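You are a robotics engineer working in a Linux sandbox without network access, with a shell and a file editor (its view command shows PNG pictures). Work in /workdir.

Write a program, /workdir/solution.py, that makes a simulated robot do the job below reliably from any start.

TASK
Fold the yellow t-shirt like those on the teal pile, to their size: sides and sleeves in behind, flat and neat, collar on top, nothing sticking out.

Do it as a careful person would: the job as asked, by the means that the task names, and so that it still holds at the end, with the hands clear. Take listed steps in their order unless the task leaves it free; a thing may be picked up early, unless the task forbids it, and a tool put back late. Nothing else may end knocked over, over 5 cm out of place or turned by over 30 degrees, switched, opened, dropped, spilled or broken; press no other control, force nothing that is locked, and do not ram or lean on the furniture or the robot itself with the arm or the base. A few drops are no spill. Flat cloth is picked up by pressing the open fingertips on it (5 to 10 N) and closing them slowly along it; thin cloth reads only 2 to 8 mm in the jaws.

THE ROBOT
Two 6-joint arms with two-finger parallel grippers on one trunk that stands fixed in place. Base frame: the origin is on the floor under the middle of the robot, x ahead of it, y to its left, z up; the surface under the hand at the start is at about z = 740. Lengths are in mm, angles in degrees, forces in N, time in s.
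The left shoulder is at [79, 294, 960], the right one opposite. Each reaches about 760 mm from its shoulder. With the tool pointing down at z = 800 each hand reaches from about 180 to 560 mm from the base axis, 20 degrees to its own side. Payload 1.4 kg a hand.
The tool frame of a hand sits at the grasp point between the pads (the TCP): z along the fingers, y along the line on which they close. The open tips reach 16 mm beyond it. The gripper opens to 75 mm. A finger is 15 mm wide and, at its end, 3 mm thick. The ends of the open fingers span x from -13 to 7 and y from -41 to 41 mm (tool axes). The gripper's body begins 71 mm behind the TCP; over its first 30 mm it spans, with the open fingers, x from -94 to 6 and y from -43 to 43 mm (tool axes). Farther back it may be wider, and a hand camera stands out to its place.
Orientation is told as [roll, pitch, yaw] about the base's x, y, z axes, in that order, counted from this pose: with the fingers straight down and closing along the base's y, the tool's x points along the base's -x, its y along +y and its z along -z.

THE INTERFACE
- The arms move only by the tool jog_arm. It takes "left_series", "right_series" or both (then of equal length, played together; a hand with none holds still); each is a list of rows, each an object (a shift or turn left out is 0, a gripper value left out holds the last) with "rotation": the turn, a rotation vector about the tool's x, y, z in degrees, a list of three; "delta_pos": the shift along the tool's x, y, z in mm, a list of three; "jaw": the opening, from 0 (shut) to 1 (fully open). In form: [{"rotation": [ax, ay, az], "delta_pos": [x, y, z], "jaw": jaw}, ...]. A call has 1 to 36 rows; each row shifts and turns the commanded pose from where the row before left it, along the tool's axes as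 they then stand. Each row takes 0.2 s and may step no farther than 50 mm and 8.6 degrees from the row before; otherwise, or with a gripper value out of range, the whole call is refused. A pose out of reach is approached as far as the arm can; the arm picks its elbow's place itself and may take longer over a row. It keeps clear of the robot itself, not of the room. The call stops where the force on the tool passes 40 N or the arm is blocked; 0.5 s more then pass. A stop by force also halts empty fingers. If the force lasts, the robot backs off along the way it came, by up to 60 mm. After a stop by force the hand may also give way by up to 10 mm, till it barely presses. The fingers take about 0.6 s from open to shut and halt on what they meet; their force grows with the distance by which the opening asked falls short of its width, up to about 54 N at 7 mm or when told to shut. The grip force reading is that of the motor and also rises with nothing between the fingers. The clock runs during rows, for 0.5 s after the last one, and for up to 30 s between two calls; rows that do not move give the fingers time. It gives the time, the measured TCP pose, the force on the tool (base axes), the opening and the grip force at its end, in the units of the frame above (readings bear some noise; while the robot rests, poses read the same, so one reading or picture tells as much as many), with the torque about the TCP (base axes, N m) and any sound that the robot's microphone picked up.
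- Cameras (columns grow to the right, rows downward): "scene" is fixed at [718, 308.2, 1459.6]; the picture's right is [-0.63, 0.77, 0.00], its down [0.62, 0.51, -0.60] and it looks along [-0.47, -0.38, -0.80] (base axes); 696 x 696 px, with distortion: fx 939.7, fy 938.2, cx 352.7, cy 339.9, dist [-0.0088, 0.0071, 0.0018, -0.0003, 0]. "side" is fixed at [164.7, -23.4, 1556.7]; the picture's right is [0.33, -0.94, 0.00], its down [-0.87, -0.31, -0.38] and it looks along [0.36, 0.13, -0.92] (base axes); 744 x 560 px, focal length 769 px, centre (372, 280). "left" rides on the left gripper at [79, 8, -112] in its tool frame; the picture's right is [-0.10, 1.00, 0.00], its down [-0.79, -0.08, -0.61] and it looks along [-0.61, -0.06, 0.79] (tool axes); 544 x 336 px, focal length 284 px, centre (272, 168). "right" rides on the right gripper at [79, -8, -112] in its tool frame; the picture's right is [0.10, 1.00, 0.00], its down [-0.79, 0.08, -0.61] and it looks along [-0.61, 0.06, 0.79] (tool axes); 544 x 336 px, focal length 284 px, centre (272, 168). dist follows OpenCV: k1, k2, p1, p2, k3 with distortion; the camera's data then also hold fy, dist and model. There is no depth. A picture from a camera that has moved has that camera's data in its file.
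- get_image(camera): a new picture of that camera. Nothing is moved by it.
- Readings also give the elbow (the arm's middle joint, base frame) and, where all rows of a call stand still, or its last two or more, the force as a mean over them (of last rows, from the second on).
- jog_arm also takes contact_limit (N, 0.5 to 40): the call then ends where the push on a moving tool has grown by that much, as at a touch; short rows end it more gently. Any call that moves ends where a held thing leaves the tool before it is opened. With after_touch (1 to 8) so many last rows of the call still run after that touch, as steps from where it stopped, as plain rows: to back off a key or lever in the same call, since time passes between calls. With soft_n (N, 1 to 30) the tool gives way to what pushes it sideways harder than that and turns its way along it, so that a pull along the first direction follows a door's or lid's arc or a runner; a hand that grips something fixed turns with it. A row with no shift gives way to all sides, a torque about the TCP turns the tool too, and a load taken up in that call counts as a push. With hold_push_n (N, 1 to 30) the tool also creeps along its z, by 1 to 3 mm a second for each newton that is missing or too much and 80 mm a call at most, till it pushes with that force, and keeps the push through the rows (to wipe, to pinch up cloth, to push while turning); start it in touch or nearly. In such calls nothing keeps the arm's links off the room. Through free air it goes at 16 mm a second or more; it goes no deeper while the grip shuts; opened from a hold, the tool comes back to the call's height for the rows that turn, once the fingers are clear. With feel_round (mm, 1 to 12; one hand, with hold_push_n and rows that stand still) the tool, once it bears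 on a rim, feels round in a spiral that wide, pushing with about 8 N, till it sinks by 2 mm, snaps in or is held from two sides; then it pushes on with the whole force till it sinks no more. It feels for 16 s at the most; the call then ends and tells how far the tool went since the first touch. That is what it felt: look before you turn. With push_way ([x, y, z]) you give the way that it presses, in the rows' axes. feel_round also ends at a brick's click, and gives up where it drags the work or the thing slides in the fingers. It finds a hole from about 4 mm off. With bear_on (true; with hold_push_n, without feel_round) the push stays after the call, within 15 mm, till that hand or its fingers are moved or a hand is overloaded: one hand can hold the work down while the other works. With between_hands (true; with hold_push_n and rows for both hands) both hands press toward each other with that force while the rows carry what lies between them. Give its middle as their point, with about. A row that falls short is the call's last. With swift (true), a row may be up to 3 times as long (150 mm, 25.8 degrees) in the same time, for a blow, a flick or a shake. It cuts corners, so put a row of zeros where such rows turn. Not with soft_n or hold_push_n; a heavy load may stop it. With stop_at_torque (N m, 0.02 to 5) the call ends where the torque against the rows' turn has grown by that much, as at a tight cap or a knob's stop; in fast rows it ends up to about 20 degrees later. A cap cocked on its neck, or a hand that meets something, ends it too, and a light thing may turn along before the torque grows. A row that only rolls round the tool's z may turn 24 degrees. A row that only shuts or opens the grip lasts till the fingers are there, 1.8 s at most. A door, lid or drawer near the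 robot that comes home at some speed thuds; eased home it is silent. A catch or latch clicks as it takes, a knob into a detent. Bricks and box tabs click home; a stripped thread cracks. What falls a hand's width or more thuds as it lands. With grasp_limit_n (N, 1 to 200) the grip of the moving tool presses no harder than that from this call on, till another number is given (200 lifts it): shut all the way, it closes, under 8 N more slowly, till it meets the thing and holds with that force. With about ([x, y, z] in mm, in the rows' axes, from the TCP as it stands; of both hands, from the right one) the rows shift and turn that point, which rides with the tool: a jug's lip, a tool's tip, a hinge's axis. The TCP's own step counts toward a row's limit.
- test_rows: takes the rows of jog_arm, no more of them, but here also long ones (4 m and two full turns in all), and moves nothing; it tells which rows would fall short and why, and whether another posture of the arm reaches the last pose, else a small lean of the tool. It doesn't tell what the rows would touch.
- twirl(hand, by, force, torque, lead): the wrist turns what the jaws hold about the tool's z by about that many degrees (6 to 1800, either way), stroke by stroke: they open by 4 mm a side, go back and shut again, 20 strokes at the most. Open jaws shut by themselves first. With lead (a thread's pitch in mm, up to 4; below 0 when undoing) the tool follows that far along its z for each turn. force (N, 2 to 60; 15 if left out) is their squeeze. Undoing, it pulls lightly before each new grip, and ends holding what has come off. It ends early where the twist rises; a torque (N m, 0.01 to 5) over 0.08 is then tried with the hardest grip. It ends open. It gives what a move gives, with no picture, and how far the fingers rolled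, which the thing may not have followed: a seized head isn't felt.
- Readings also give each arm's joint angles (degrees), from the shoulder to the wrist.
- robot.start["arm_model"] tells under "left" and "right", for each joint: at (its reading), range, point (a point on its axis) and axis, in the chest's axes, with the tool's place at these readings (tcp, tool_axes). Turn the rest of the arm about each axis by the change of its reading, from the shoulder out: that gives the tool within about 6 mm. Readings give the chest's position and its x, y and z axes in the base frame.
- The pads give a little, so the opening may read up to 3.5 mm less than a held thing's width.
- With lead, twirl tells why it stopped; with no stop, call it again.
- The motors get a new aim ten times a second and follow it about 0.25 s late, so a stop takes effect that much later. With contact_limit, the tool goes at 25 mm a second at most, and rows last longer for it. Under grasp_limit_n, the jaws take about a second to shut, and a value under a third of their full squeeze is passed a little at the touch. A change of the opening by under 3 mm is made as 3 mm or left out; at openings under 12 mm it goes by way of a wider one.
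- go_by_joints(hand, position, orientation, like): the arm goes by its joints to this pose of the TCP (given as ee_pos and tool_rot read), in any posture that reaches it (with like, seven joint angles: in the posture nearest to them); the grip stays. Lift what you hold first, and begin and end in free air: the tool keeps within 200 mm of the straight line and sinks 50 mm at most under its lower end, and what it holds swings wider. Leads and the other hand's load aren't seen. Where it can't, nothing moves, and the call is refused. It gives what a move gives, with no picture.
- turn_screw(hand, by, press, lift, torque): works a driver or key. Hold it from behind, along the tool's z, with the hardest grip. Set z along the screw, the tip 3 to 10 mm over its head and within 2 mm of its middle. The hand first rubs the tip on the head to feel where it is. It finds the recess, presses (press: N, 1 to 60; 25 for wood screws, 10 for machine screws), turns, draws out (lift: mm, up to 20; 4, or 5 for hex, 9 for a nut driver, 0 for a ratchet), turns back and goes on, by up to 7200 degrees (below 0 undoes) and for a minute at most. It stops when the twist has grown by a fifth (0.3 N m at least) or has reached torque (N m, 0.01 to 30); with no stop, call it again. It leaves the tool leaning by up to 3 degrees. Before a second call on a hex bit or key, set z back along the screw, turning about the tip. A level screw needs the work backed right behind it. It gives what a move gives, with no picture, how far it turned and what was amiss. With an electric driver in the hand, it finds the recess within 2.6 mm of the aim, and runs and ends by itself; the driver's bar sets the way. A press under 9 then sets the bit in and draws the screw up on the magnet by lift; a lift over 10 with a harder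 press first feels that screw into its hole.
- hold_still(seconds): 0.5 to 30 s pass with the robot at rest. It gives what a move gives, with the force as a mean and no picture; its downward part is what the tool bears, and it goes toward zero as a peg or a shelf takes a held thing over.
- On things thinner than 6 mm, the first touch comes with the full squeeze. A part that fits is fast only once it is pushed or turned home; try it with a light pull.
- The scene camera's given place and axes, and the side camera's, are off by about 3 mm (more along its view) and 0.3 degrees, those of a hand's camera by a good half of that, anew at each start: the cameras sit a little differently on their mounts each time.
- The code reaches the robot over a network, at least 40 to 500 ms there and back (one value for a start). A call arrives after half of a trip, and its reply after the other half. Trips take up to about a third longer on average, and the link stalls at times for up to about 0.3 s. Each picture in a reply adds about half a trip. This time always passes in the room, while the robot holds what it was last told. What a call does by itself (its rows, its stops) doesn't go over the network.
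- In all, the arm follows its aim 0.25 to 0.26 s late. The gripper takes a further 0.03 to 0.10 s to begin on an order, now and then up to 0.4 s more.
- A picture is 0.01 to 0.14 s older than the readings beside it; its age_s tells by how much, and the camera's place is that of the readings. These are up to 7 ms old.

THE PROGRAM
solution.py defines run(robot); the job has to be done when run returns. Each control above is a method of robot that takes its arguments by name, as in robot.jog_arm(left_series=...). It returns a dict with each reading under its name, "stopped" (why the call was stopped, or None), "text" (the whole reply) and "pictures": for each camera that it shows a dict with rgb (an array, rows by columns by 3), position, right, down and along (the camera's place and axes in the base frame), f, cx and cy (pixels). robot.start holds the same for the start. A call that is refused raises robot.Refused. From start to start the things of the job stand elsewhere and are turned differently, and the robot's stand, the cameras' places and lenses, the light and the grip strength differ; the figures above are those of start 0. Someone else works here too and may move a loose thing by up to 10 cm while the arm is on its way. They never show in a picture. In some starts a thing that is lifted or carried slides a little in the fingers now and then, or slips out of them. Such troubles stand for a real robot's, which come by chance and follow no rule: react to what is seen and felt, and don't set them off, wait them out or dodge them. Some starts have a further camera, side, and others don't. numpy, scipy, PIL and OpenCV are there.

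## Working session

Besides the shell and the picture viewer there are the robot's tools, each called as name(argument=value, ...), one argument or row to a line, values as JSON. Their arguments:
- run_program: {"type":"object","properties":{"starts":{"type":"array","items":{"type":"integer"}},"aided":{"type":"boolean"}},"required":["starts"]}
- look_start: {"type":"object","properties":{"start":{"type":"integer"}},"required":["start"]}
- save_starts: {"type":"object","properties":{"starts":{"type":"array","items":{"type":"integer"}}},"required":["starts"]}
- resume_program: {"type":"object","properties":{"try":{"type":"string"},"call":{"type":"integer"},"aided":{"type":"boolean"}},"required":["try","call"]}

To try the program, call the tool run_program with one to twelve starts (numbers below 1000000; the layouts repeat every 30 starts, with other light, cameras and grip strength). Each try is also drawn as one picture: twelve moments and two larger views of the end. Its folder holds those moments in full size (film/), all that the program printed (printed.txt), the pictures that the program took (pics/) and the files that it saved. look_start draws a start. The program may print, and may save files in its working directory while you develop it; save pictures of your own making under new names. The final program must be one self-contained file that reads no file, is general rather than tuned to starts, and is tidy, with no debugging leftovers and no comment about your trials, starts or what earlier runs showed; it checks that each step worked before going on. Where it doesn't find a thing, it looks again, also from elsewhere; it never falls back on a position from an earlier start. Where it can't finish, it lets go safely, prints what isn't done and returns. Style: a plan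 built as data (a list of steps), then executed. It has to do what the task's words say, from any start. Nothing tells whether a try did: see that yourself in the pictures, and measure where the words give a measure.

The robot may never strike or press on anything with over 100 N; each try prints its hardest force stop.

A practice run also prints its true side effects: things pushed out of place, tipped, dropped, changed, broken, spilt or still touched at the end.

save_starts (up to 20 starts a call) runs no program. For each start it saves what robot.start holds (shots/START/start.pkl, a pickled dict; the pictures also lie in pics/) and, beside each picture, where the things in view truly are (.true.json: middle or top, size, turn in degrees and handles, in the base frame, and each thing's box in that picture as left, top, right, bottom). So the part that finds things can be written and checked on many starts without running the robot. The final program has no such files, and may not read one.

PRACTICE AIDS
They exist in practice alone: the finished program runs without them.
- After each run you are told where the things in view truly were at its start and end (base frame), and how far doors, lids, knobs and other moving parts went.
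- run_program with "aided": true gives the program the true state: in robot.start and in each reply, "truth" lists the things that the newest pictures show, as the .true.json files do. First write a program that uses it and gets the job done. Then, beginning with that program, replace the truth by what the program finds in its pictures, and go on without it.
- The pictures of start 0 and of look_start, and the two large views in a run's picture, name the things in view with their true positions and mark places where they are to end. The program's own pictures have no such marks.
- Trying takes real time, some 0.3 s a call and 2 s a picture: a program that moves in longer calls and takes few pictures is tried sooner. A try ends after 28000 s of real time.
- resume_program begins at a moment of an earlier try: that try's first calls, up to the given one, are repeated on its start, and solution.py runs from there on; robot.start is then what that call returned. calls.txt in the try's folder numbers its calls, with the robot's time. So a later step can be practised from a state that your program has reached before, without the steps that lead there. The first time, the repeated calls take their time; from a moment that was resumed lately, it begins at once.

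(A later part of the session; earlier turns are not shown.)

run_program(
  starts=[0,1,2,3,4,5,6,7,8,9,10,11],
  aided=true,
)

```text
start 0: the program ran to its end; ended at 68 s after 55 calls; force stops 0; side effects: none; picture: runs/014_start0/film.png
truly, at the start (base frame, mm): yellow t-shirt middle [558.0, 68.0, 742.0], its own corners (two of the hem, then the upper outer ends) [[360.0, -92.0, 742.0], [346.0, 209.0, 742.0], [648.0, 303.0, 743.0], [670.0, -157.0, 743.0]], the middle of its top edge [738.0, 77.0, 742.0], 100% lying open; folded teal t-shirt middle [542.0, -320.0, 770.0], turned -96.0 degrees; folded teal t-shirt middle [547.0, -315.0, 750.0], turned -98.0 degrees
truly, at the end (base frame, mm): yellow t-shirt middle [493.0, 40.0, 742.0], its own corners (two of the hem, then the upper outer ends) [[354.0, -171.0, 742.0], [258.0, 108.0, 744.0], [504.0, 284.0, 742.0], [669.0, -139.0, 742.0]], the middle of its top edge [660.0, 104.0, 742.0], 100% lying open; glazed lid middle [464.0, 595.0, 758.0], turned 0.0 degrees; folded teal t-shirt middle [542.0, -320.0, 770.0], turned -96.0 degrees; folded teal t-shirt middle [547.0, -315.0, 750.0], turned -98.0 degrees; divider rack middle [464.0, 775.0, 753.0], turned -90.0 degrees

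start 1: the program ran to its end; ended at 49 s after 24 calls; force stops 0; side effects: none; picture: runs/014_start1/film.png
truly, at the start (base frame, mm): yellow t-shirt middle [504.0, -11.0, 742.0], its own corners (two of the hem, then the upper outer ends) [[283.0, -137.0, 742.0], [317.0, 162.0, 742.0], [630.0, 207.0, 743.0], [578.0, -251.0, 743.0]], the middle of its top edge [683.0, -31.0, 742.0], 100% lying open; folded teal t-shirt middle [386.0, -440.0, 770.0], turned -95.0 degrees; folded teal t-shirt middle [392.0, -436.0, 750.0], turned -97.0 degrees; glazed lid middle [414.0, 495.0, 758.0], turned 0.0 degrees
truly, at the end (base frame, mm): yellow t-shirt middle [503.0, 1.0, 745.0], its own corners (two of the hem, then the upper outer ends) [[443.0, -148.0, 750.0], [283.0, 88.0, 742.0], [572.0, 237.0, 743.0], [597.0, -222.0, 742.0]], the middle of its top edge [665.0, 12.0, 742.0], 87% lying open; folded teal t-shirt middle [386.0, -440.0, 770.0], turned -95.0 degrees; folded teal t-shirt middle [392.0, -436.0, 750.0], turned -97.0 degrees; glazed lid middle [414.0, 495.0, 758.0], turned 0.0 degrees

start 2: the program ran to its end; ended at 49 s after 24 calls; force stops 0; side effects: none; picture: runs/014_start2/film.png
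truly, at the start (base frame, mm): yellow t-shirt middle [457.0, -52.0, 742.0], its own corners (two of the hem, then the upper outer ends) [[321.0, -267.0, 742.0], [212.0, 14.0, 742.0], [468.0, 199.0, 743.0], [635.0, -230.0, 743.0]], the middle of its top edge [625.0, 13.0, 742.0], 100% lying open; folded teal t-shirt middle [322.0, -465.0, 770.0], turned -76.0 degrees; folded teal t-shirt middle [326.0, -455.0, 750.0], turned -78.0 degrees
truly, at the end (base frame, mm): yellow t-shirt middle [493.0, 17.0, 745.0], its own corners (two of the hem, then the upper outer ends) [[459.0, -152.0, 742.0], [268.0, 79.0, 742.0], [535.0, 258.0, 742.0], [606.0, -196.0, 743.0]], the middle of its top edge [650.0, 44.0, 742.0], 88% lying open; folded teal t-shirt middle [322.0, -465.0, 770.0], turned -76.0 degrees; folded teal t-shirt middle [326.0, -455.0, 750.0], turned -78.0 degrees; glazed lid middle [364.0, 445.0, 758.0], turned 0.0 degrees; short divider middle [364.0, 625.0, 770.0], turned 0.0 degrees; divider rack middle [364.0, 625.0, 753.0], turned -90.0 degrees; short divider middle [364.0, 657.0, 770.0], turned 0.0 degrees

start 3: the program ran to its end; ended at 48 s after 24 calls; force stops 0; side effects: none; picture: runs/014_start3/film.png
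truly, at the start (base frame, mm): yellow t-shirt middle [483.0, 50.0, 742.0], its own corners (two of the hem, then the upper outer ends) [[256.0, -64.0, 742.0], [306.0, 233.0, 742.0], [621.0, 260.0, 743.0], [544.0, -194.0, 743.0]], the middle of its top edge [660.0, 20.0, 742.0], 100% lying open; folded teal t-shirt middle [452.0, -371.0, 770.0], turned -110.0 degrees; folded teal t-shirt middle [455.0, -369.0, 750.0], turned -112.0 degrees
truly, at the end (base frame, mm): yellow t-shirt middle [498.0, 23.0, 745.0], its own corners (two of the hem, then the upper outer ends) [[452.0, -166.0, 742.0], [272.0, 76.0, 742.0], [540.0, 267.0, 743.0], [588.0, -184.0, 742.0]], the middle of its top edge [652.0, 51.0, 742.0], 88% lying open; glazed lid middle [414.0, 545.0, 758.0], turned 0.0 degrees; folded teal t-shirt middle [452.0, -371.0, 770.0], turned -110.0 degrees; folded teal t-shirt middle [455.0, -369.0, 750.0], turned -112.0 degrees

start 4: the program ran to its end; ended at 82 s after 67 calls; force stops 0; side effects: none; picture: runs/014_start4/film.png
truly, at the start (base frame, mm): yellow t-shirt middle [465.0, 48.0, 742.0], its own corners (two of the hem, then the upper outer ends) [[239.0, -68.0, 742.0], [286.0, 229.0, 742.0], [601.0, 260.0, 743.0], [528.0, -195.0, 743.0]], the middle of its top edge [643.0, 20.0, 742.0], 100% lying open; folded teal t-shirt middle [443.0, -389.0, 770.0], turned -97.0 degrees; folded teal t-shirt middle [448.0, -384.0, 750.0], turned -99.0 degrees; glazed lid middle [414.0, 545.0, 758.0], turned 0.0 degrees
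truly, at the end (base frame, mm): yellow t-shirt middle [471.0, 29.0, 744.0], its own corners (two of the hem, then the upper outer ends) [[331.0, -158.0, 742.0], [254.0, 128.0, 746.0], [524.0, 252.0, 756.0], [564.0, -185.0, 741.0]], the middle of its top edge [635.0, 47.0, 742.0], 96% lying open; glazed lid middle [414.0, 545.0, 758.0], turned 0.0 degrees; folded teal t-shirt middle [443.0, -389.0, 770.0], turned -97.0 degrees; folded teal t-shirt middle [448.0, -384.0, 750.0], turned -99.0 degrees; short divider middle [414.0, 725.0, 770.0], turned 0.0 degrees; divider rack middle [414.0, 725.0, 753.0], turned -90.0 degrees; short divider middle [414.0, 757.0, 770.0], turned 0.0 degrees

start 5: the program ran to its end; ended at 67 s after 57 calls; force stops 0; side effects: none; picture: runs/014_start5/film.png
truly, at the start (base frame, mm): yellow t-shirt middle [453.0, -45.0, 742.0], its own corners (two of the hem, then the upper outer ends) [[255.0, -205.0, 742.0], [241.0, 96.0, 742.0], [543.0, 190.0, 743.0], [565.0, -270.0, 743.0]], the middle of its top edge [633.0, -36.0, 742.0], 100% lying open; folded teal t-shirt middle [414.0, -486.0, 770.0], turned -65.0 degrees; folded teal t-shirt middle [416.0, -476.0, 750.0], turned -68.0 degrees
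truly, at the end (base frame, mm): yellow t-shirt middle [479.0, 15.0, 743.0], its own corners (two of the hem, then the upper outer ends) [[334.0, -173.0, 742.0], [254.0, 113.0, 742.0], [530.0, 256.0, 746.0], [603.0, -194.0, 742.0]], the middle of its top edge [648.0, 45.0, 742.0], 100% lying open; folded teal t-shirt middle [414.0, -486.0, 770.0], turned -65.0 degrees; folded teal t-shirt middle [416.0, -476.0, 750.0], turned -68.0 degrees; glazed lid middle [414.0, 445.0, 758.0], turned 0.0 degrees; divider rack middle [414.0, 625.0, 753.0], turned -90.0 degrees

start 6: the program ran to its end; ended at 73 s after 55 calls; force stops 0; side effects: none; picture: runs/014_start6/film.png
truly, at the start (base frame, mm): yellow t-shirt middle [494.0, 130.0, 742.0], its own corners (two of the hem, then the upper outer ends) [[294.0, -27.0, 742.0], [284.0, 274.0, 742.0], [587.0, 364.0, 743.0], [602.0, -97.0, 743.0]], the middle of its top edge [674.0, 136.0, 742.0], 100% lying open; folded teal t-shirt middle [409.0, -300.0, 770.0], turned -93.0 degrees; folded teal t-shirt middle [415.0, -296.0, 750.0], turned -95.0 degrees
truly, at the end (base frame, mm): yellow t-shirt middle [488.0, 53.0, 742.0], its own corners (two of the hem, then the upper outer ends) [[346.0, -157.0, 742.0], [251.0, 126.0, 742.0], [499.0, 296.0, 746.0], [662.0, -129.0, 742.0]], the middle of its top edge [655.0, 115.0, 742.0], 100% lying open; folded teal t-shirt middle [409.0, -300.0, 770.0], turned -93.0 degrees; folded teal t-shirt middle [415.0, -296.0, 750.0], turned -95.0 degrees; glazed lid middle [464.0, 645.0, 758.0], turned 0.0 degrees; short divider middle [464.0, 825.0, 770.0], turned 0.0 degrees; divider rack middle [464.0, 825.0, 753.0], turned -90.0 degrees

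start 7: the program ran to its end; ended at 82 s after 59 calls; force stops 0; side effects: none; picture: runs/014_start7/film.png
truly, at the start (base frame, mm): yellow t-shirt middle [426.0, 105.0, 742.0], its own corners (two of the hem, then the upper outer ends) [[222.0, -47.0, 742.0], [220.0, 254.0, 742.0], [525.0, 336.0, 743.0], [528.0, -124.0, 743.0]], the middle of its top edge [606.0, 107.0, 742.0], 100% lying open; folded teal t-shirt middle [375.0, -294.0, 770.0], turned -100.0 degrees; folded teal t-shirt middle [379.0, -290.0, 750.0], turned -103.0 degrees
truly, at the end (base frame, mm): yellow t-shirt middle [488.0, 55.0, 742.0], its own corners (two of the hem, then the upper outer ends) [[343.0, -152.0, 742.0], [252.0, 134.0, 742.0], [500.0, 298.0, 745.0], [659.0, -128.0, 742.0]], the middle of its top edge [655.0, 115.0, 742.0], 100% lying open; glazed lid middle [314.0, 645.0, 758.0], turned 0.0 degrees; folded teal t-shirt middle [375.0, -294.0, 770.0], turned -100.0 degrees; folded teal t-shirt middle [379.0, -290.0, 750.0], turned -103.0 degrees

start 8: the program ran to its end; ended at 154 s after 95 calls; force stops 0; side effects: none; picture: runs/014_start8/film.png
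truly, at the start (base frame, mm): yellow t-shirt middle [436.0, 58.0, 742.0], its own corners (two of the hem, then the upper outer ends) [[205.0, -49.0, 742.0], [264.0, 246.0, 742.0], [580.0, 264.0, 743.0], [490.0, -188.0, 743.0]], the middle of its top edge [612.0, 23.0, 742.0], 100% lying open; folded teal t-shirt middle [315.0, -343.0, 770.0], turned -113.0 degrees; folded teal t-shirt middle [318.0, -341.0, 750.0], turned -115.0 degrees
truly, at the end (base frame, mm): yellow t-shirt middle [467.0, 23.0, 745.0], its own corners (two of the hem, then the upper outer ends) [[244.0, -88.0, 742.0], [359.0, 151.0, 742.0], [563.0, 252.0, 742.0], [535.0, -203.0, 741.0]], the middle of its top edge [631.0, 18.0, 742.0], 89% lying open; folded teal t-shirt middle [315.0, -343.0, 770.0], turned -113.0 degrees; glazed lid middle [364.0, 545.0, 758.0], turned 0.0 degrees; folded teal t-shirt middle [318.0, -341.0, 750.0], turned -115.0 degrees

start 9: the program ran to its end; ended at 73 s after 57 calls; force stops 0; side effects: none; picture: runs/014_start9/film.png
truly, at the start (base frame, mm): yellow t-shirt middle [395.0, 121.0, 742.0], its own corners (two of the hem, then the upper outer ends) [[187.0, -26.0, 742.0], [192.0, 275.0, 742.0], [500.0, 350.0, 743.0], [492.0, -111.0, 743.0]], the middle of its top edge [575.0, 118.0, 742.0], 100% lying open; folded teal t-shirt middle [312.0, -290.0, 770.0], turned -84.0 degrees; folded teal t-shirt middle [318.0, -282.0, 750.0], turned -87.0 degrees; glazed lid middle [364.0, 645.0, 758.0], turned 0.0 degrees
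truly, at the end (base frame, mm): yellow t-shirt middle [485.0, 46.0, 743.0], its own corners (two of the hem, then the upper outer ends) [[339.0, -160.0, 742.0], [249.0, 121.0, 748.0], [521.0, 192.0, 762.0], [654.0, -136.0, 742.0]], the middle of its top edge [654.0, 108.0, 742.0], 100% lying open; folded teal t-shirt middle [312.0, -290.0, 770.0], turned -84.0 degrees; glazed lid middle [364.0, 645.0, 758.0], turned 0.0 degrees; folded teal t-shirt middle [318.0, -282.0, 750.0], turned -87.0 degrees; divider rack middle [364.0, 825.0, 753.0], turned -90.0 degrees

start 10: the program ran to its end; ended at 47 s after 24 calls; force stops 0; side effects: none; picture: runs/014_start10/film.png
truly, at the start (base frame, mm): yellow t-shirt middle [504.0, -48.0, 742.0], its own corners (two of the hem, then the upper outer ends) [[300.0, -200.0, 742.0], [298.0, 102.0, 742.0], [604.0, 183.0, 743.0], [606.0, -278.0, 743.0]], the middle of its top edge [684.0, -47.0, 742.0], 100% lying open; folded teal t-shirt middle [452.0, -461.0, 770.0], turned -88.0 degrees; folded teal t-shirt middle [458.0, -456.0, 750.0], turned -91.0 degrees
truly, at the end (base frame, mm): yellow t-shirt middle [498.0, 3.0, 745.0], its own corners (two of the hem, then the upper outer ends) [[445.0, -154.0, 749.0], [277.0, 82.0, 742.0], [562.0, 239.0, 742.0], [589.0, -219.0, 742.0]], the middle of its top edge [657.0, 15.0, 742.0], 87% lying open; glazed lid middle [414.0, 495.0, 758.0], turned 0.0 degrees; folded teal t-shirt middle [452.0, -461.0, 770.0], turned -88.0 degrees; folded teal t-shirt middle [458.0, -456.0, 750.0], turned -91.0 degrees; short divider middle [414.0, 675.0, 770.0], turned 0.0 degrees; divider rack middle [414.0, 675.0, 753.0], turned -90.0 degrees; short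 divider middle [414.0, 707.0, 770.0], turned 0.0 degrees

start 11: the program ran to its end; ended at 75 s after 55 calls; force stops 0; side effects: none; picture: runs/014_start11/film.png
truly, at the start (base frame, mm): yellow t-shirt middle [452.0, -12.0, 742.0], its own corners (two of the hem, then the upper outer ends) [[291.0, -209.0, 742.0], [216.0, 83.0, 742.0], [492.0, 236.0, 743.0], [607.0, -210.0, 743.0]], the middle of its top edge [626.0, 33.0, 742.0], 100% lying open; folded teal t-shirt middle [364.0, -448.0, 770.0], turned -86.0 degrees; folded teal t-shirt middle [370.0, -442.0, 750.0], turned -89.0 degrees; glazed lid middle [364.0, 495.0, 758.0], turned 0.0 degrees
truly, at the end (base frame, mm): yellow t-shirt middle [478.0, 28.0, 743.0], its own corners (two of the hem, then the upper outer ends) [[329.0, -164.0, 742.0], [250.0, 121.0, 744.0], [519.0, 267.0, 742.0], [623.0, -173.0, 742.0]], the middle of its top edge [648.0, 69.0, 742.0], 100% lying open; folded teal t-shirt middle [364.0, -448.0, 770.0], turned -86.0 degrees; glazed lid middle [364.0, 495.0, 758.0], turned 0.0 degrees; folded teal t-shirt middle [370.0, -442.0, 750.0], turned -89.0 degrees; short divider middle [364.0, 675.0, 770.0], turned 0.0 degrees; divider rack middle [364.0, 675.0, 753.0], turned -90.0 degrees; short divider middle [364.0, 707.0, 770.0], turned 0.0 degrees
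```

```bash
cd /workdir && cut -c1-170 runs/014_start0/log.txt | head -60; echo; grep -v "park\|TRUTH" runs/014_start10/log.txt | cut -c1-170 | head -24; python3 ms.py 014 -s side -i 1 2 -w 190 -c 8 -b 170 750 -280 300
```

```text
VAR {'pics': 1}
[1 3s t=2.6] park:211 l cmd=[270.0, 480.0, 930.0] tip=[270.2, 476.8, 929.1] rot=[-0.0, 0.0, 30.0] F=[0.0, -0.0, -1.0] w=74.9 g=0.0
[1 3s t=2.6] park:211 r cmd=[270.0, -480.0, 930.0] tip=[267.9, -480.2, 930.7] rot=[-0.0, -0.0, -30.0] F=[-4.0, 3.0, -2.0] w=74.9 g=0.0
[2] TRUTH top 748.0 c [558.0, 68.0, 742.0] [[360.0, -92.0, 742.0], [346.0, 209.0, 742.0], [648.0, 303.0, 743.0], [670.0, -157.0, 743.0]] [738.0, 77.0, 742.0]
[3] LOOK () [354.0, 59.0] 2.7 seen 1.00 like 0.986 L [150, 150, 191, 234, 146] R [149, 149, 190, 232, 146] s -1 395 rect [473.0, 397.0]
[4 9s t=7.1] slide:519 l cmd=[409.0, 161.0, 775.0] tip=[411.7, 159.4, 779.5] rot=[0.0, -27.0, -52.0] F=[0.0, 0.0, 1.0] w=36.0 g=0.1
[4 9s t=7.1] slide:519 r cmd=[419.0, -38.0, 775.0] tip=[418.8, -39.0, 776.9] rot=[0.0, -26.0, 58.0] F=[-1.0, -1.0, 2.0] w=36.0 g=0.2
[5 13s t=8.3] touch:222 l cmd=[409.0, 161.0, 744.0] tip=[411.2, 159.9, 747.6] rot=[0.0, -27.0, -52.0] F=[-0.0, 1.0, 2.0] w=36.0 g=0.0
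[5 13s t=8.3] touch:222 r cmd=[419.0, -38.0, 744.0] tip=[421.5, -37.2, 751.0] rot=[0.0, -26.0, 58.0] F=[-1.0, -1.0, 2.0] w=36.0 g=0.1
[6 42s t=11.9] slide:524 l cmd=[313.0, 85.0, 735.0] tip=[329.8, 76.3, 745.8] rot=[1.0, -27.0, -34.0] F=[2.0, 0.0, 3.0] w=36.0 g=0.0
[6 42s t=11.9] slide:524 r cmd=[384.0, -120.0, 737.0] tip=[399.6, -105.4, 749.2] rot=[-1.0, -27.0, 76.0] F=[2.0, 2.0, 4.0] w=36.0 g=0.2
[7 50s t=13.5] slide:525 l cmd=[330.0, 76.0, 776.0] tip=[328.6, 76.8, 772.6] rot=[0.0, -26.0, -35.0] F=[-0.0, 0.0, -2.0] w=36.0 g=0.0
[7 50s t=13.5] slide:525 r cmd=[400.0, -105.0, 779.0] tip=[397.6, -105.7, 776.0] rot=[0.0, -26.0, 75.0] F=[0.0, 1.0, -2.0] w=36.0 g=0.1
SLID to [306.0, -36.0] 20.0
[8 53s t=17.4] park:211 l cmd=[270.0, 480.0, 930.0] tip=[267.2, 480.6, 928.5] rot=[-0.0, -0.0, 30.0] F=[-4.0, -3.0, -1.0] w=36.0 g=0.0
[8 53s t=17.4] park:211 r cmd=[270.0, -480.0, 930.0] tip=[268.5, -474.5, 930.8] rot=[0.0, -0.0, -30.0] F=[-4.0, 3.0, -2.0] w=36.0 g=0.1
[9] TRUTH top 747.0 c [499.0, 34.0, 742.0] [[353.0, -172.0, 742.0], [259.0, 107.0, 742.0], [519.0, 284.0, 743.0], [668.0, -150.0, 742.0]] [669.0, 93.0, 742.0]
[10] LOOK () [306.0, -32.0] 19.0 seen 1.00 like 0.982 L [146, 148, 190, 233, 147] R [147, 147, 190, 231, 145] s -1 396 rect [471.0, 397.0]
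[11 61s t=22.2] pinch:419 l cmd=[488.0, 256.0, 761.0] tip=[487.8, 254.1, 763.0] rot=[-0.0, -10.0, 51.0] F=[0.0, -0.0, 2.0] w=23.0 g=0.0
[11 61s t=22.2] pinch:419 r cmd=[281.0, 114.0, 757.0] tip=[282.8, 111.4, 757.8] rot=[0.0, -0.0, 19.0] F=[0.0, 0.0, 1.0] w=23.0 g=0.0
[12] OFFSET left 17 [4.0, 7.0] tip [488.0, 254.0, 763.0]
[13] OFFSET right 14 [9.0, -15.0] tip [283.0, 111.0, 758.0]
[14 64s t=23.3] pinch:429 l cmd=[483.0, 251.0, 761.0] tip=[481.4, 250.7, 758.2] rot=[0.0, -9.0, 51.0] F=[3.0, 1.0, -1.0] w=23.0 g=0.0
[14 64s t=23.3] pinch:429 r cmd=[271.0, 131.0, 757.0] tip=[273.1, 129.4, 757.8] rot=[0.0, -0.0, 19.0] F=[-3.0, -6.0, 0.0] w=23.0 g=0.0
[15 69s t=24.3] touch:222 l cmd=[483.0, 251.0, 740.0] tip=[484.1, 249.9, 743.8] rot=[-1.0, -10.0, 52.0] F=[-0.0, 0.0, 1.0] w=23.0 g=0.0
[15 69s t=24.3] touch:222 r cmd=[271.0, 131.0, 738.0] tip=[272.9, 130.9, 745.6] rot=[0.0, -0.0, 19.0] F=[4.0, 5.0, 2.0] w=23.0 g=0.1
[16] OFFSET left 2 [2.0, 4.0] tip [484.0, 250.0, 744.0]
[17] OFFSET right 1 [10.0, -14.0] tip [273.0, 131.0, 746.0]
[18 77s t=25.6] pinch:435 l cmd=[466.0, 253.0, 720.0] tip=[483.1, 249.8, 742.1] rot=[-0.0, -10.0, 52.0] F=[-6.0, 2.0, 10.0] w=23.0 g=0.0
[18 77s t=25.6] pinch:435 r cmd=[269.0, 117.0, 716.0] tip=[274.0, 129.1, 743.4] rot=[-0.0, 0.0, 19.0] F=[-3.0, -7.0, 9.0] w=23.0 g=0.0
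[19 94s t=27.4] pinch:443 l cmd=[473.0, 247.0, 719.0] tip=[487.1, 246.7, 742.6] rot=[1.0, -10.0, 51.0] F=[-2.0, 2.0, 9.0] w=1.9 g=27.9
[19 94s t=27.4] pinch:443 r cmd=[272.0, 108.0, 716.0] tip=[275.8, 123.4, 743.8] rot=[-0.0, 0.0, 19.0] F=[1.0, 3.0, 9.0] w=0.7 g=1.2
[20 100s t=28.2] pinch:447 l cmd=[487.0, 247.0, 743.0] tip=[487.6, 246.9, 744.7] rot=[-0.0, -10.0, 52.0] F=[5.0, -0.0, -0.0] w=1.9 g=28.0
[20 100s t=28.2] pinch:447 r cmd=[276.0, 123.0, 744.0] tip=[276.2, 123.2, 746.3] rot=[0.0, 0.0, 19.0] F=[2.0, 5.0, 0.0] w=0.5 g=0.3
[21 105s t=29.2] pinch:448 l cmd=[487.0, 247.0, 743.0] tip=[486.6, 246.1, 744.2] rot=[-0.0, -10.0, 52.0] F=[1.0, 1.0, 2.0] w=22.8 g=0.2
[21 105s t=29.2] pinch:448 r cmd=[276.0, 123.0, 744.0] tip=[276.7, 124.3, 746.7] rot=[0.0, 0.0, 19.0] F=[-2.0, -2.0, 1.0] w=23.5 g=0.1
fold the left side in: the pinch missed the cloth
[22 110s t=30.2] let_go:595 l cmd=[487.0, 247.0, 743.0] tip=[486.0, 246.3, 744.5] rot=[-0.0, -10.0, 52.0] F=[-0.0, 0.0, 1.0] w=30.0 g=0.0
[22 110s t=30.2] let_go:595 r cmd=[276.0, 123.0, 744.0] tip=[277.8, 125.4, 746.2] rot=[0.0, -0.0, 19.0] F=[4.0, 6.0, 0.0] w=30.5 g=0.1
[23 117s t=34.2] park:211 l cmd=[270.0, 480.0, 930.0] tip=[268.8, 478.1, 928.2] rot=[-0.0, 0.0, 30.0] F=[1.0, -1.0, -1.0] w=30.0 g=0.1
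[23 117s t=34.2] park:211 r cmd=[270.0, -480.0, 930.0] tip=[270.4, -478.7, 928.8] rot=[-0.0, -0.0, -30.0] F=[-4.0, 3.0, -2.0] w=30.5 g=0.1
[24] TRUTH top 754.0 c [496.0, 37.0, 742.0] [[354.0, -172.0, 742.0], [260.0, 107.0, 742.0], [511.0, 281.0, 745.0], [669.0, -145.0, 742.0]] [665.0, 98.0, 742.0]
[25] LOOK () [305.0, -31.0] 19.3 seen 1.00 like 0.979 L [144, 150, 189, 225, 142] R [147, 147, 189, 231, 143] s -1 394 rect [466.0, 396.0]
[26 123s t=38.9] pinch:419 l cmd=[485.0, 258.0, 761.0] tip=[484.0, 255.4, 765.3] rot=[-0.0, -10.0, 52.0] F=[2.0, -0.0, 1.0] w=22.8 g=0.0
[26 123s t=38.9] pinch:419 r cmd=[279.0, 114.0, 757.0] tip=[281.6, 114.3, 758.1] rot=[0.0, 0.0, 19.0] F=[-3.0, -4.0, 1.0] w=23.5 g=0.0
[27] OFFSET left 20 [3.0, 4.0] tip [484.0, 255.0, 765.0]
[28] OFFSET right 14 [9.0, -15.0] tip [282.0, 114.0, 758.0]
[29 126s t=40.0] pinch:429 l cmd=[482.0, 256.0, 761.0] tip=[482.3, 254.6, 763.3] rot=[0.0, -10.0, 52.0] F=[2.0, 0.0, 0.0] w=22.8 g=0.1
[29 126s t=40.0] pinch:429 r cmd=[268.0, 129.0, 757.0] tip=[271.0, 130.1, 757.7] rot=[0.0, -0.0, 19.0] F=[-4.0, -6.0, 0.0] w=23.5 g=0.1
[30 130s t=41.0] touch:222 l cmd=[482.0, 256.0, 740.0] tip=[482.3, 255.8, 744.6] rot=[-0.0, -10.0, 52.0] F=[2.0, -1.0, 1.0] w=22.8 g=0.1
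[30 130s t=41.0] touch:222 r cmd=[268.0, 129.0, 738.0] tip=[270.7, 131.9, 745.6] rot=[0.0, -0.0, 19.0] F=[-1.0, -3.0, 3.0] w=23.5 g=0.0
[31] OFFSET left 2 [1.0, 1.0] tip [482.0, 256.0, 745.0]
[32] OFFSET right 1 [10.0, -15.0] tip [271.0, 132.0, 746.0]
[33 138s t=42.3] pinch:435 l cmd=[464.0, 259.0, 721.0] tip=[481.8, 256.0, 742.4] rot=[-0.0, -10.0, 52.0] F=[0.0, 0.0, 8.0] w=22.8 g=0.1
[33 138s t=42.3] pinch:435 r cmd=[267.0, 118.0, 716.0] tip=[270.9, 130.8, 743.3] rot=[-0.0, 0.0, 19.0] F=[-1.0, -3.0, 8.0] w=23.5 g=0.1
[34 148s t=44.1] pinch:443 l cmd=[471.0, 253.0, 720.0] tip=[484.3, 252.9, 742.4] rot=[0.0, -9.0, 52.0] F=[-2.0, 1.0, 8.0] w=2.2 g=27.7
[34 148s t=44.1] pinch:443 r cmd=[270.0, 109.0, 716.0] tip=[273.6, 122.9, 743.8] rot=[-0.0, 0.0, 19.0] F=[2.0, 4.0, 8.0] w=0.0 g=38.4
[35 153s t=44.9] pinch:447 l cmd=[484.0, 253.0, 742.0] tip=[485.0, 252.5, 744.5] rot=[0.0, -10.0, 52.0] F=[4.0, 0.0, 1.0] w=2.2 g=28.3
[35 153s t=44.9] pinch:447 r cmd=[274.0, 123.0, 744.0] tip=[272.7, 122.3, 746.0] rot=[-0.0, 0.0, 19.0] F=[-4.0, -8.0, 3.0] w=0.0 g=38.2
[36 158s t=45.9] pinch:448 l cmd=[484.0, 253.0, 742.0] tip=[483.3, 252.5, 744.3] rot=[0.0, -10.0, 52.0] F=[1.0, 0.0, 1.0] w=23.0 g=0.0

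VAR {'pics': 1, 'op': 12, 'offn': 20, 'offz': 10, 'y1': 55, 't1': 35, 'tin': 4}
[3] LOOK () [297.0, -51.0] 0.3 seen 1.00 like 0.988 L [150, 150, 190, 233, 147] R [149, 149, 189, 233, 146] s 0 395 rect [471.0, 396.0]
[4 10s t=7.6] slide:519 l cmd=[379.0, 49.0, 775.0] tip=[378.1, 51.9, 777.4] rot=[-0.0, -26.0, -54.0] F=[-2.0, 2.0, 0.0] w=35.9 g=0.1
[4 10s t=7.6] slide:519 r cmd=[381.0, -151.0, 775.0] tip=[381.9, -150.8, 779.5] rot=[-0.0, -26.0, 56.0] F=[-1.0, 0.0, 0.0] w=35.9 g=0.0
[5 13s t=9.0] touch:222 l cmd=[379.0, 49.0, 744.0] tip=[382.2, 47.3, 751.9] rot=[0.0, -27.0, -55.0] F=[-2.0, 2.0, 4.0] w=35.9 g=0.0
[5 13s t=9.0] touch:222 r cmd=[381.0, -151.0, 744.0] tip=[380.7, -150.1, 748.5] rot=[0.0, -26.0, 56.0] F=[2.0, 0.0, 1.0] w=35.9 g=0.1
[6 29s t=11.7] slide:524 l cmd=[335.0, 98.0, 739.0] tip=[354.6, 82.1, 751.7] rot=[-0.0, -28.0, -34.0] F=[3.0, -2.0, 3.0] w=35.9 g=0.0
[6 29s t=11.7] slide:524 r cmd=[409.0, -105.0, 733.0] tip=[415.1, -105.3, 744.9] rot=[1.0, -24.0, 75.0] F=[1.0, -1.0, 4.0] w=35.9 g=0.1
[7 38s t=13.4] slide:525 l cmd=[355.0, 82.0, 782.0] tip=[352.7, 82.4, 778.3] rot=[-0.0, -26.0, -34.0] F=[3.0, -1.0, -2.0] w=35.9 g=0.1
[7 38s t=13.4] slide:525 r cmd=[415.0, -105.0, 775.0] tip=[414.0, -106.2, 772.9] rot=[0.0, -26.0, 76.0] F=[1.0, 1.0, -3.0] w=35.9 g=0.1
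SLID to [306.0, -36.0] 20.0
[10] LOOK () [277.0, -19.0] 4.0 seen 1.00 like 0.902 L [131, 148, 192, 231, 142] R [0, 148, 190, 225, 136] s 1 393 rect [385.0, 440.0]
[11 50s t=22.6] slide:519 l cmd=[373.0, 88.0, 775.0] tip=[371.9, 90.2, 776.1] rot=[0.0, -26.0, -51.0] F=[-0.0, 1.0, 1.0] w=35.9 g=0.0
[11 50s t=22.6] slide:519 r cmd=[387.0, -112.0, 775.0] tip=[388.2, -113.0, 778.5] rot=[0.0, -26.0, 59.0] F=[-3.0, -2.0, 1.0] w=35.9 g=0.0
[12 54s t=23.9] touch:222 l cmd=[373.0, 88.0, 744.0] tip=[377.7, 86.7, 751.5] rot=[0.0, -27.0, -51.0] F=[1.0, -1.0, 4.0] w=35.9 g=0.0
[12 54s t=23.9] touch:222 r cmd=[387.0, -112.0, 744.0] tip=[388.2, -111.7, 748.1] rot=[0.0, -26.0, 59.0] F=[-0.0, -1.0, 1.0] w=35.9 g=0.1
[13 75s t=26.4] slide:524 l cmd=[355.0, 102.0, 738.0] tip=[374.5, 90.3, 751.5] rot=[-0.0, -28.0, -34.0] F=[2.0, -0.0, 4.0] w=35.9 g=0.1
[13 75s t=26.4] slide:524 r cmd=[429.0, -101.0, 732.0] tip=[432.2, -96.5, 745.5] rot=[1.0, -25.0, 75.0] F=[2.0, 2.0, 4.0] w=35.9 g=0.1
[14 86s t=28.1] slide:525 l cmd=[375.0, 90.0, 782.0] tip=[372.2, 92.4, 778.0] rot=[-0.0, -25.0, -34.0] F=[1.0, 0.0, -3.0] w=35.9 g=0.0
[14 86s t=28.1] slide:525 r cmd=[432.0, -97.0, 775.0] tip=[430.3, -96.8, 771.3] rot=[0.0, -26.0, 76.0] F=[-1.0, 0.0, -1.0] w=35.9 g=0.0
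SLID to [306.0, -36.0] 20.0
[17] LOOK () [275.0, -15.0] 4.0 seen 1.00 like 0.843 L [113, 145, 191, 229, 139] R [0, 159, 191, 225, 137] s 5 392 rect [342.0, 430.0]
[18 100s t=37.2] slide:519 l cmd=[373.0, 93.0, 775.0] tip=[370.7, 94.7, 776.1] rot=[-0.0, -26.0, -51.0] F=[-2.0, 0.0, 2.0] w=35.9 g=0.1
[18 100s t=37.2] slide:519 r cmd=[387.0, -107.0, 775.0] tip=[387.7, -108.6, 776.9] rot=[0.0, -26.0, 59.0] F=[-1.0, -1.0, 1.0] w=35.9 g=0.1
```

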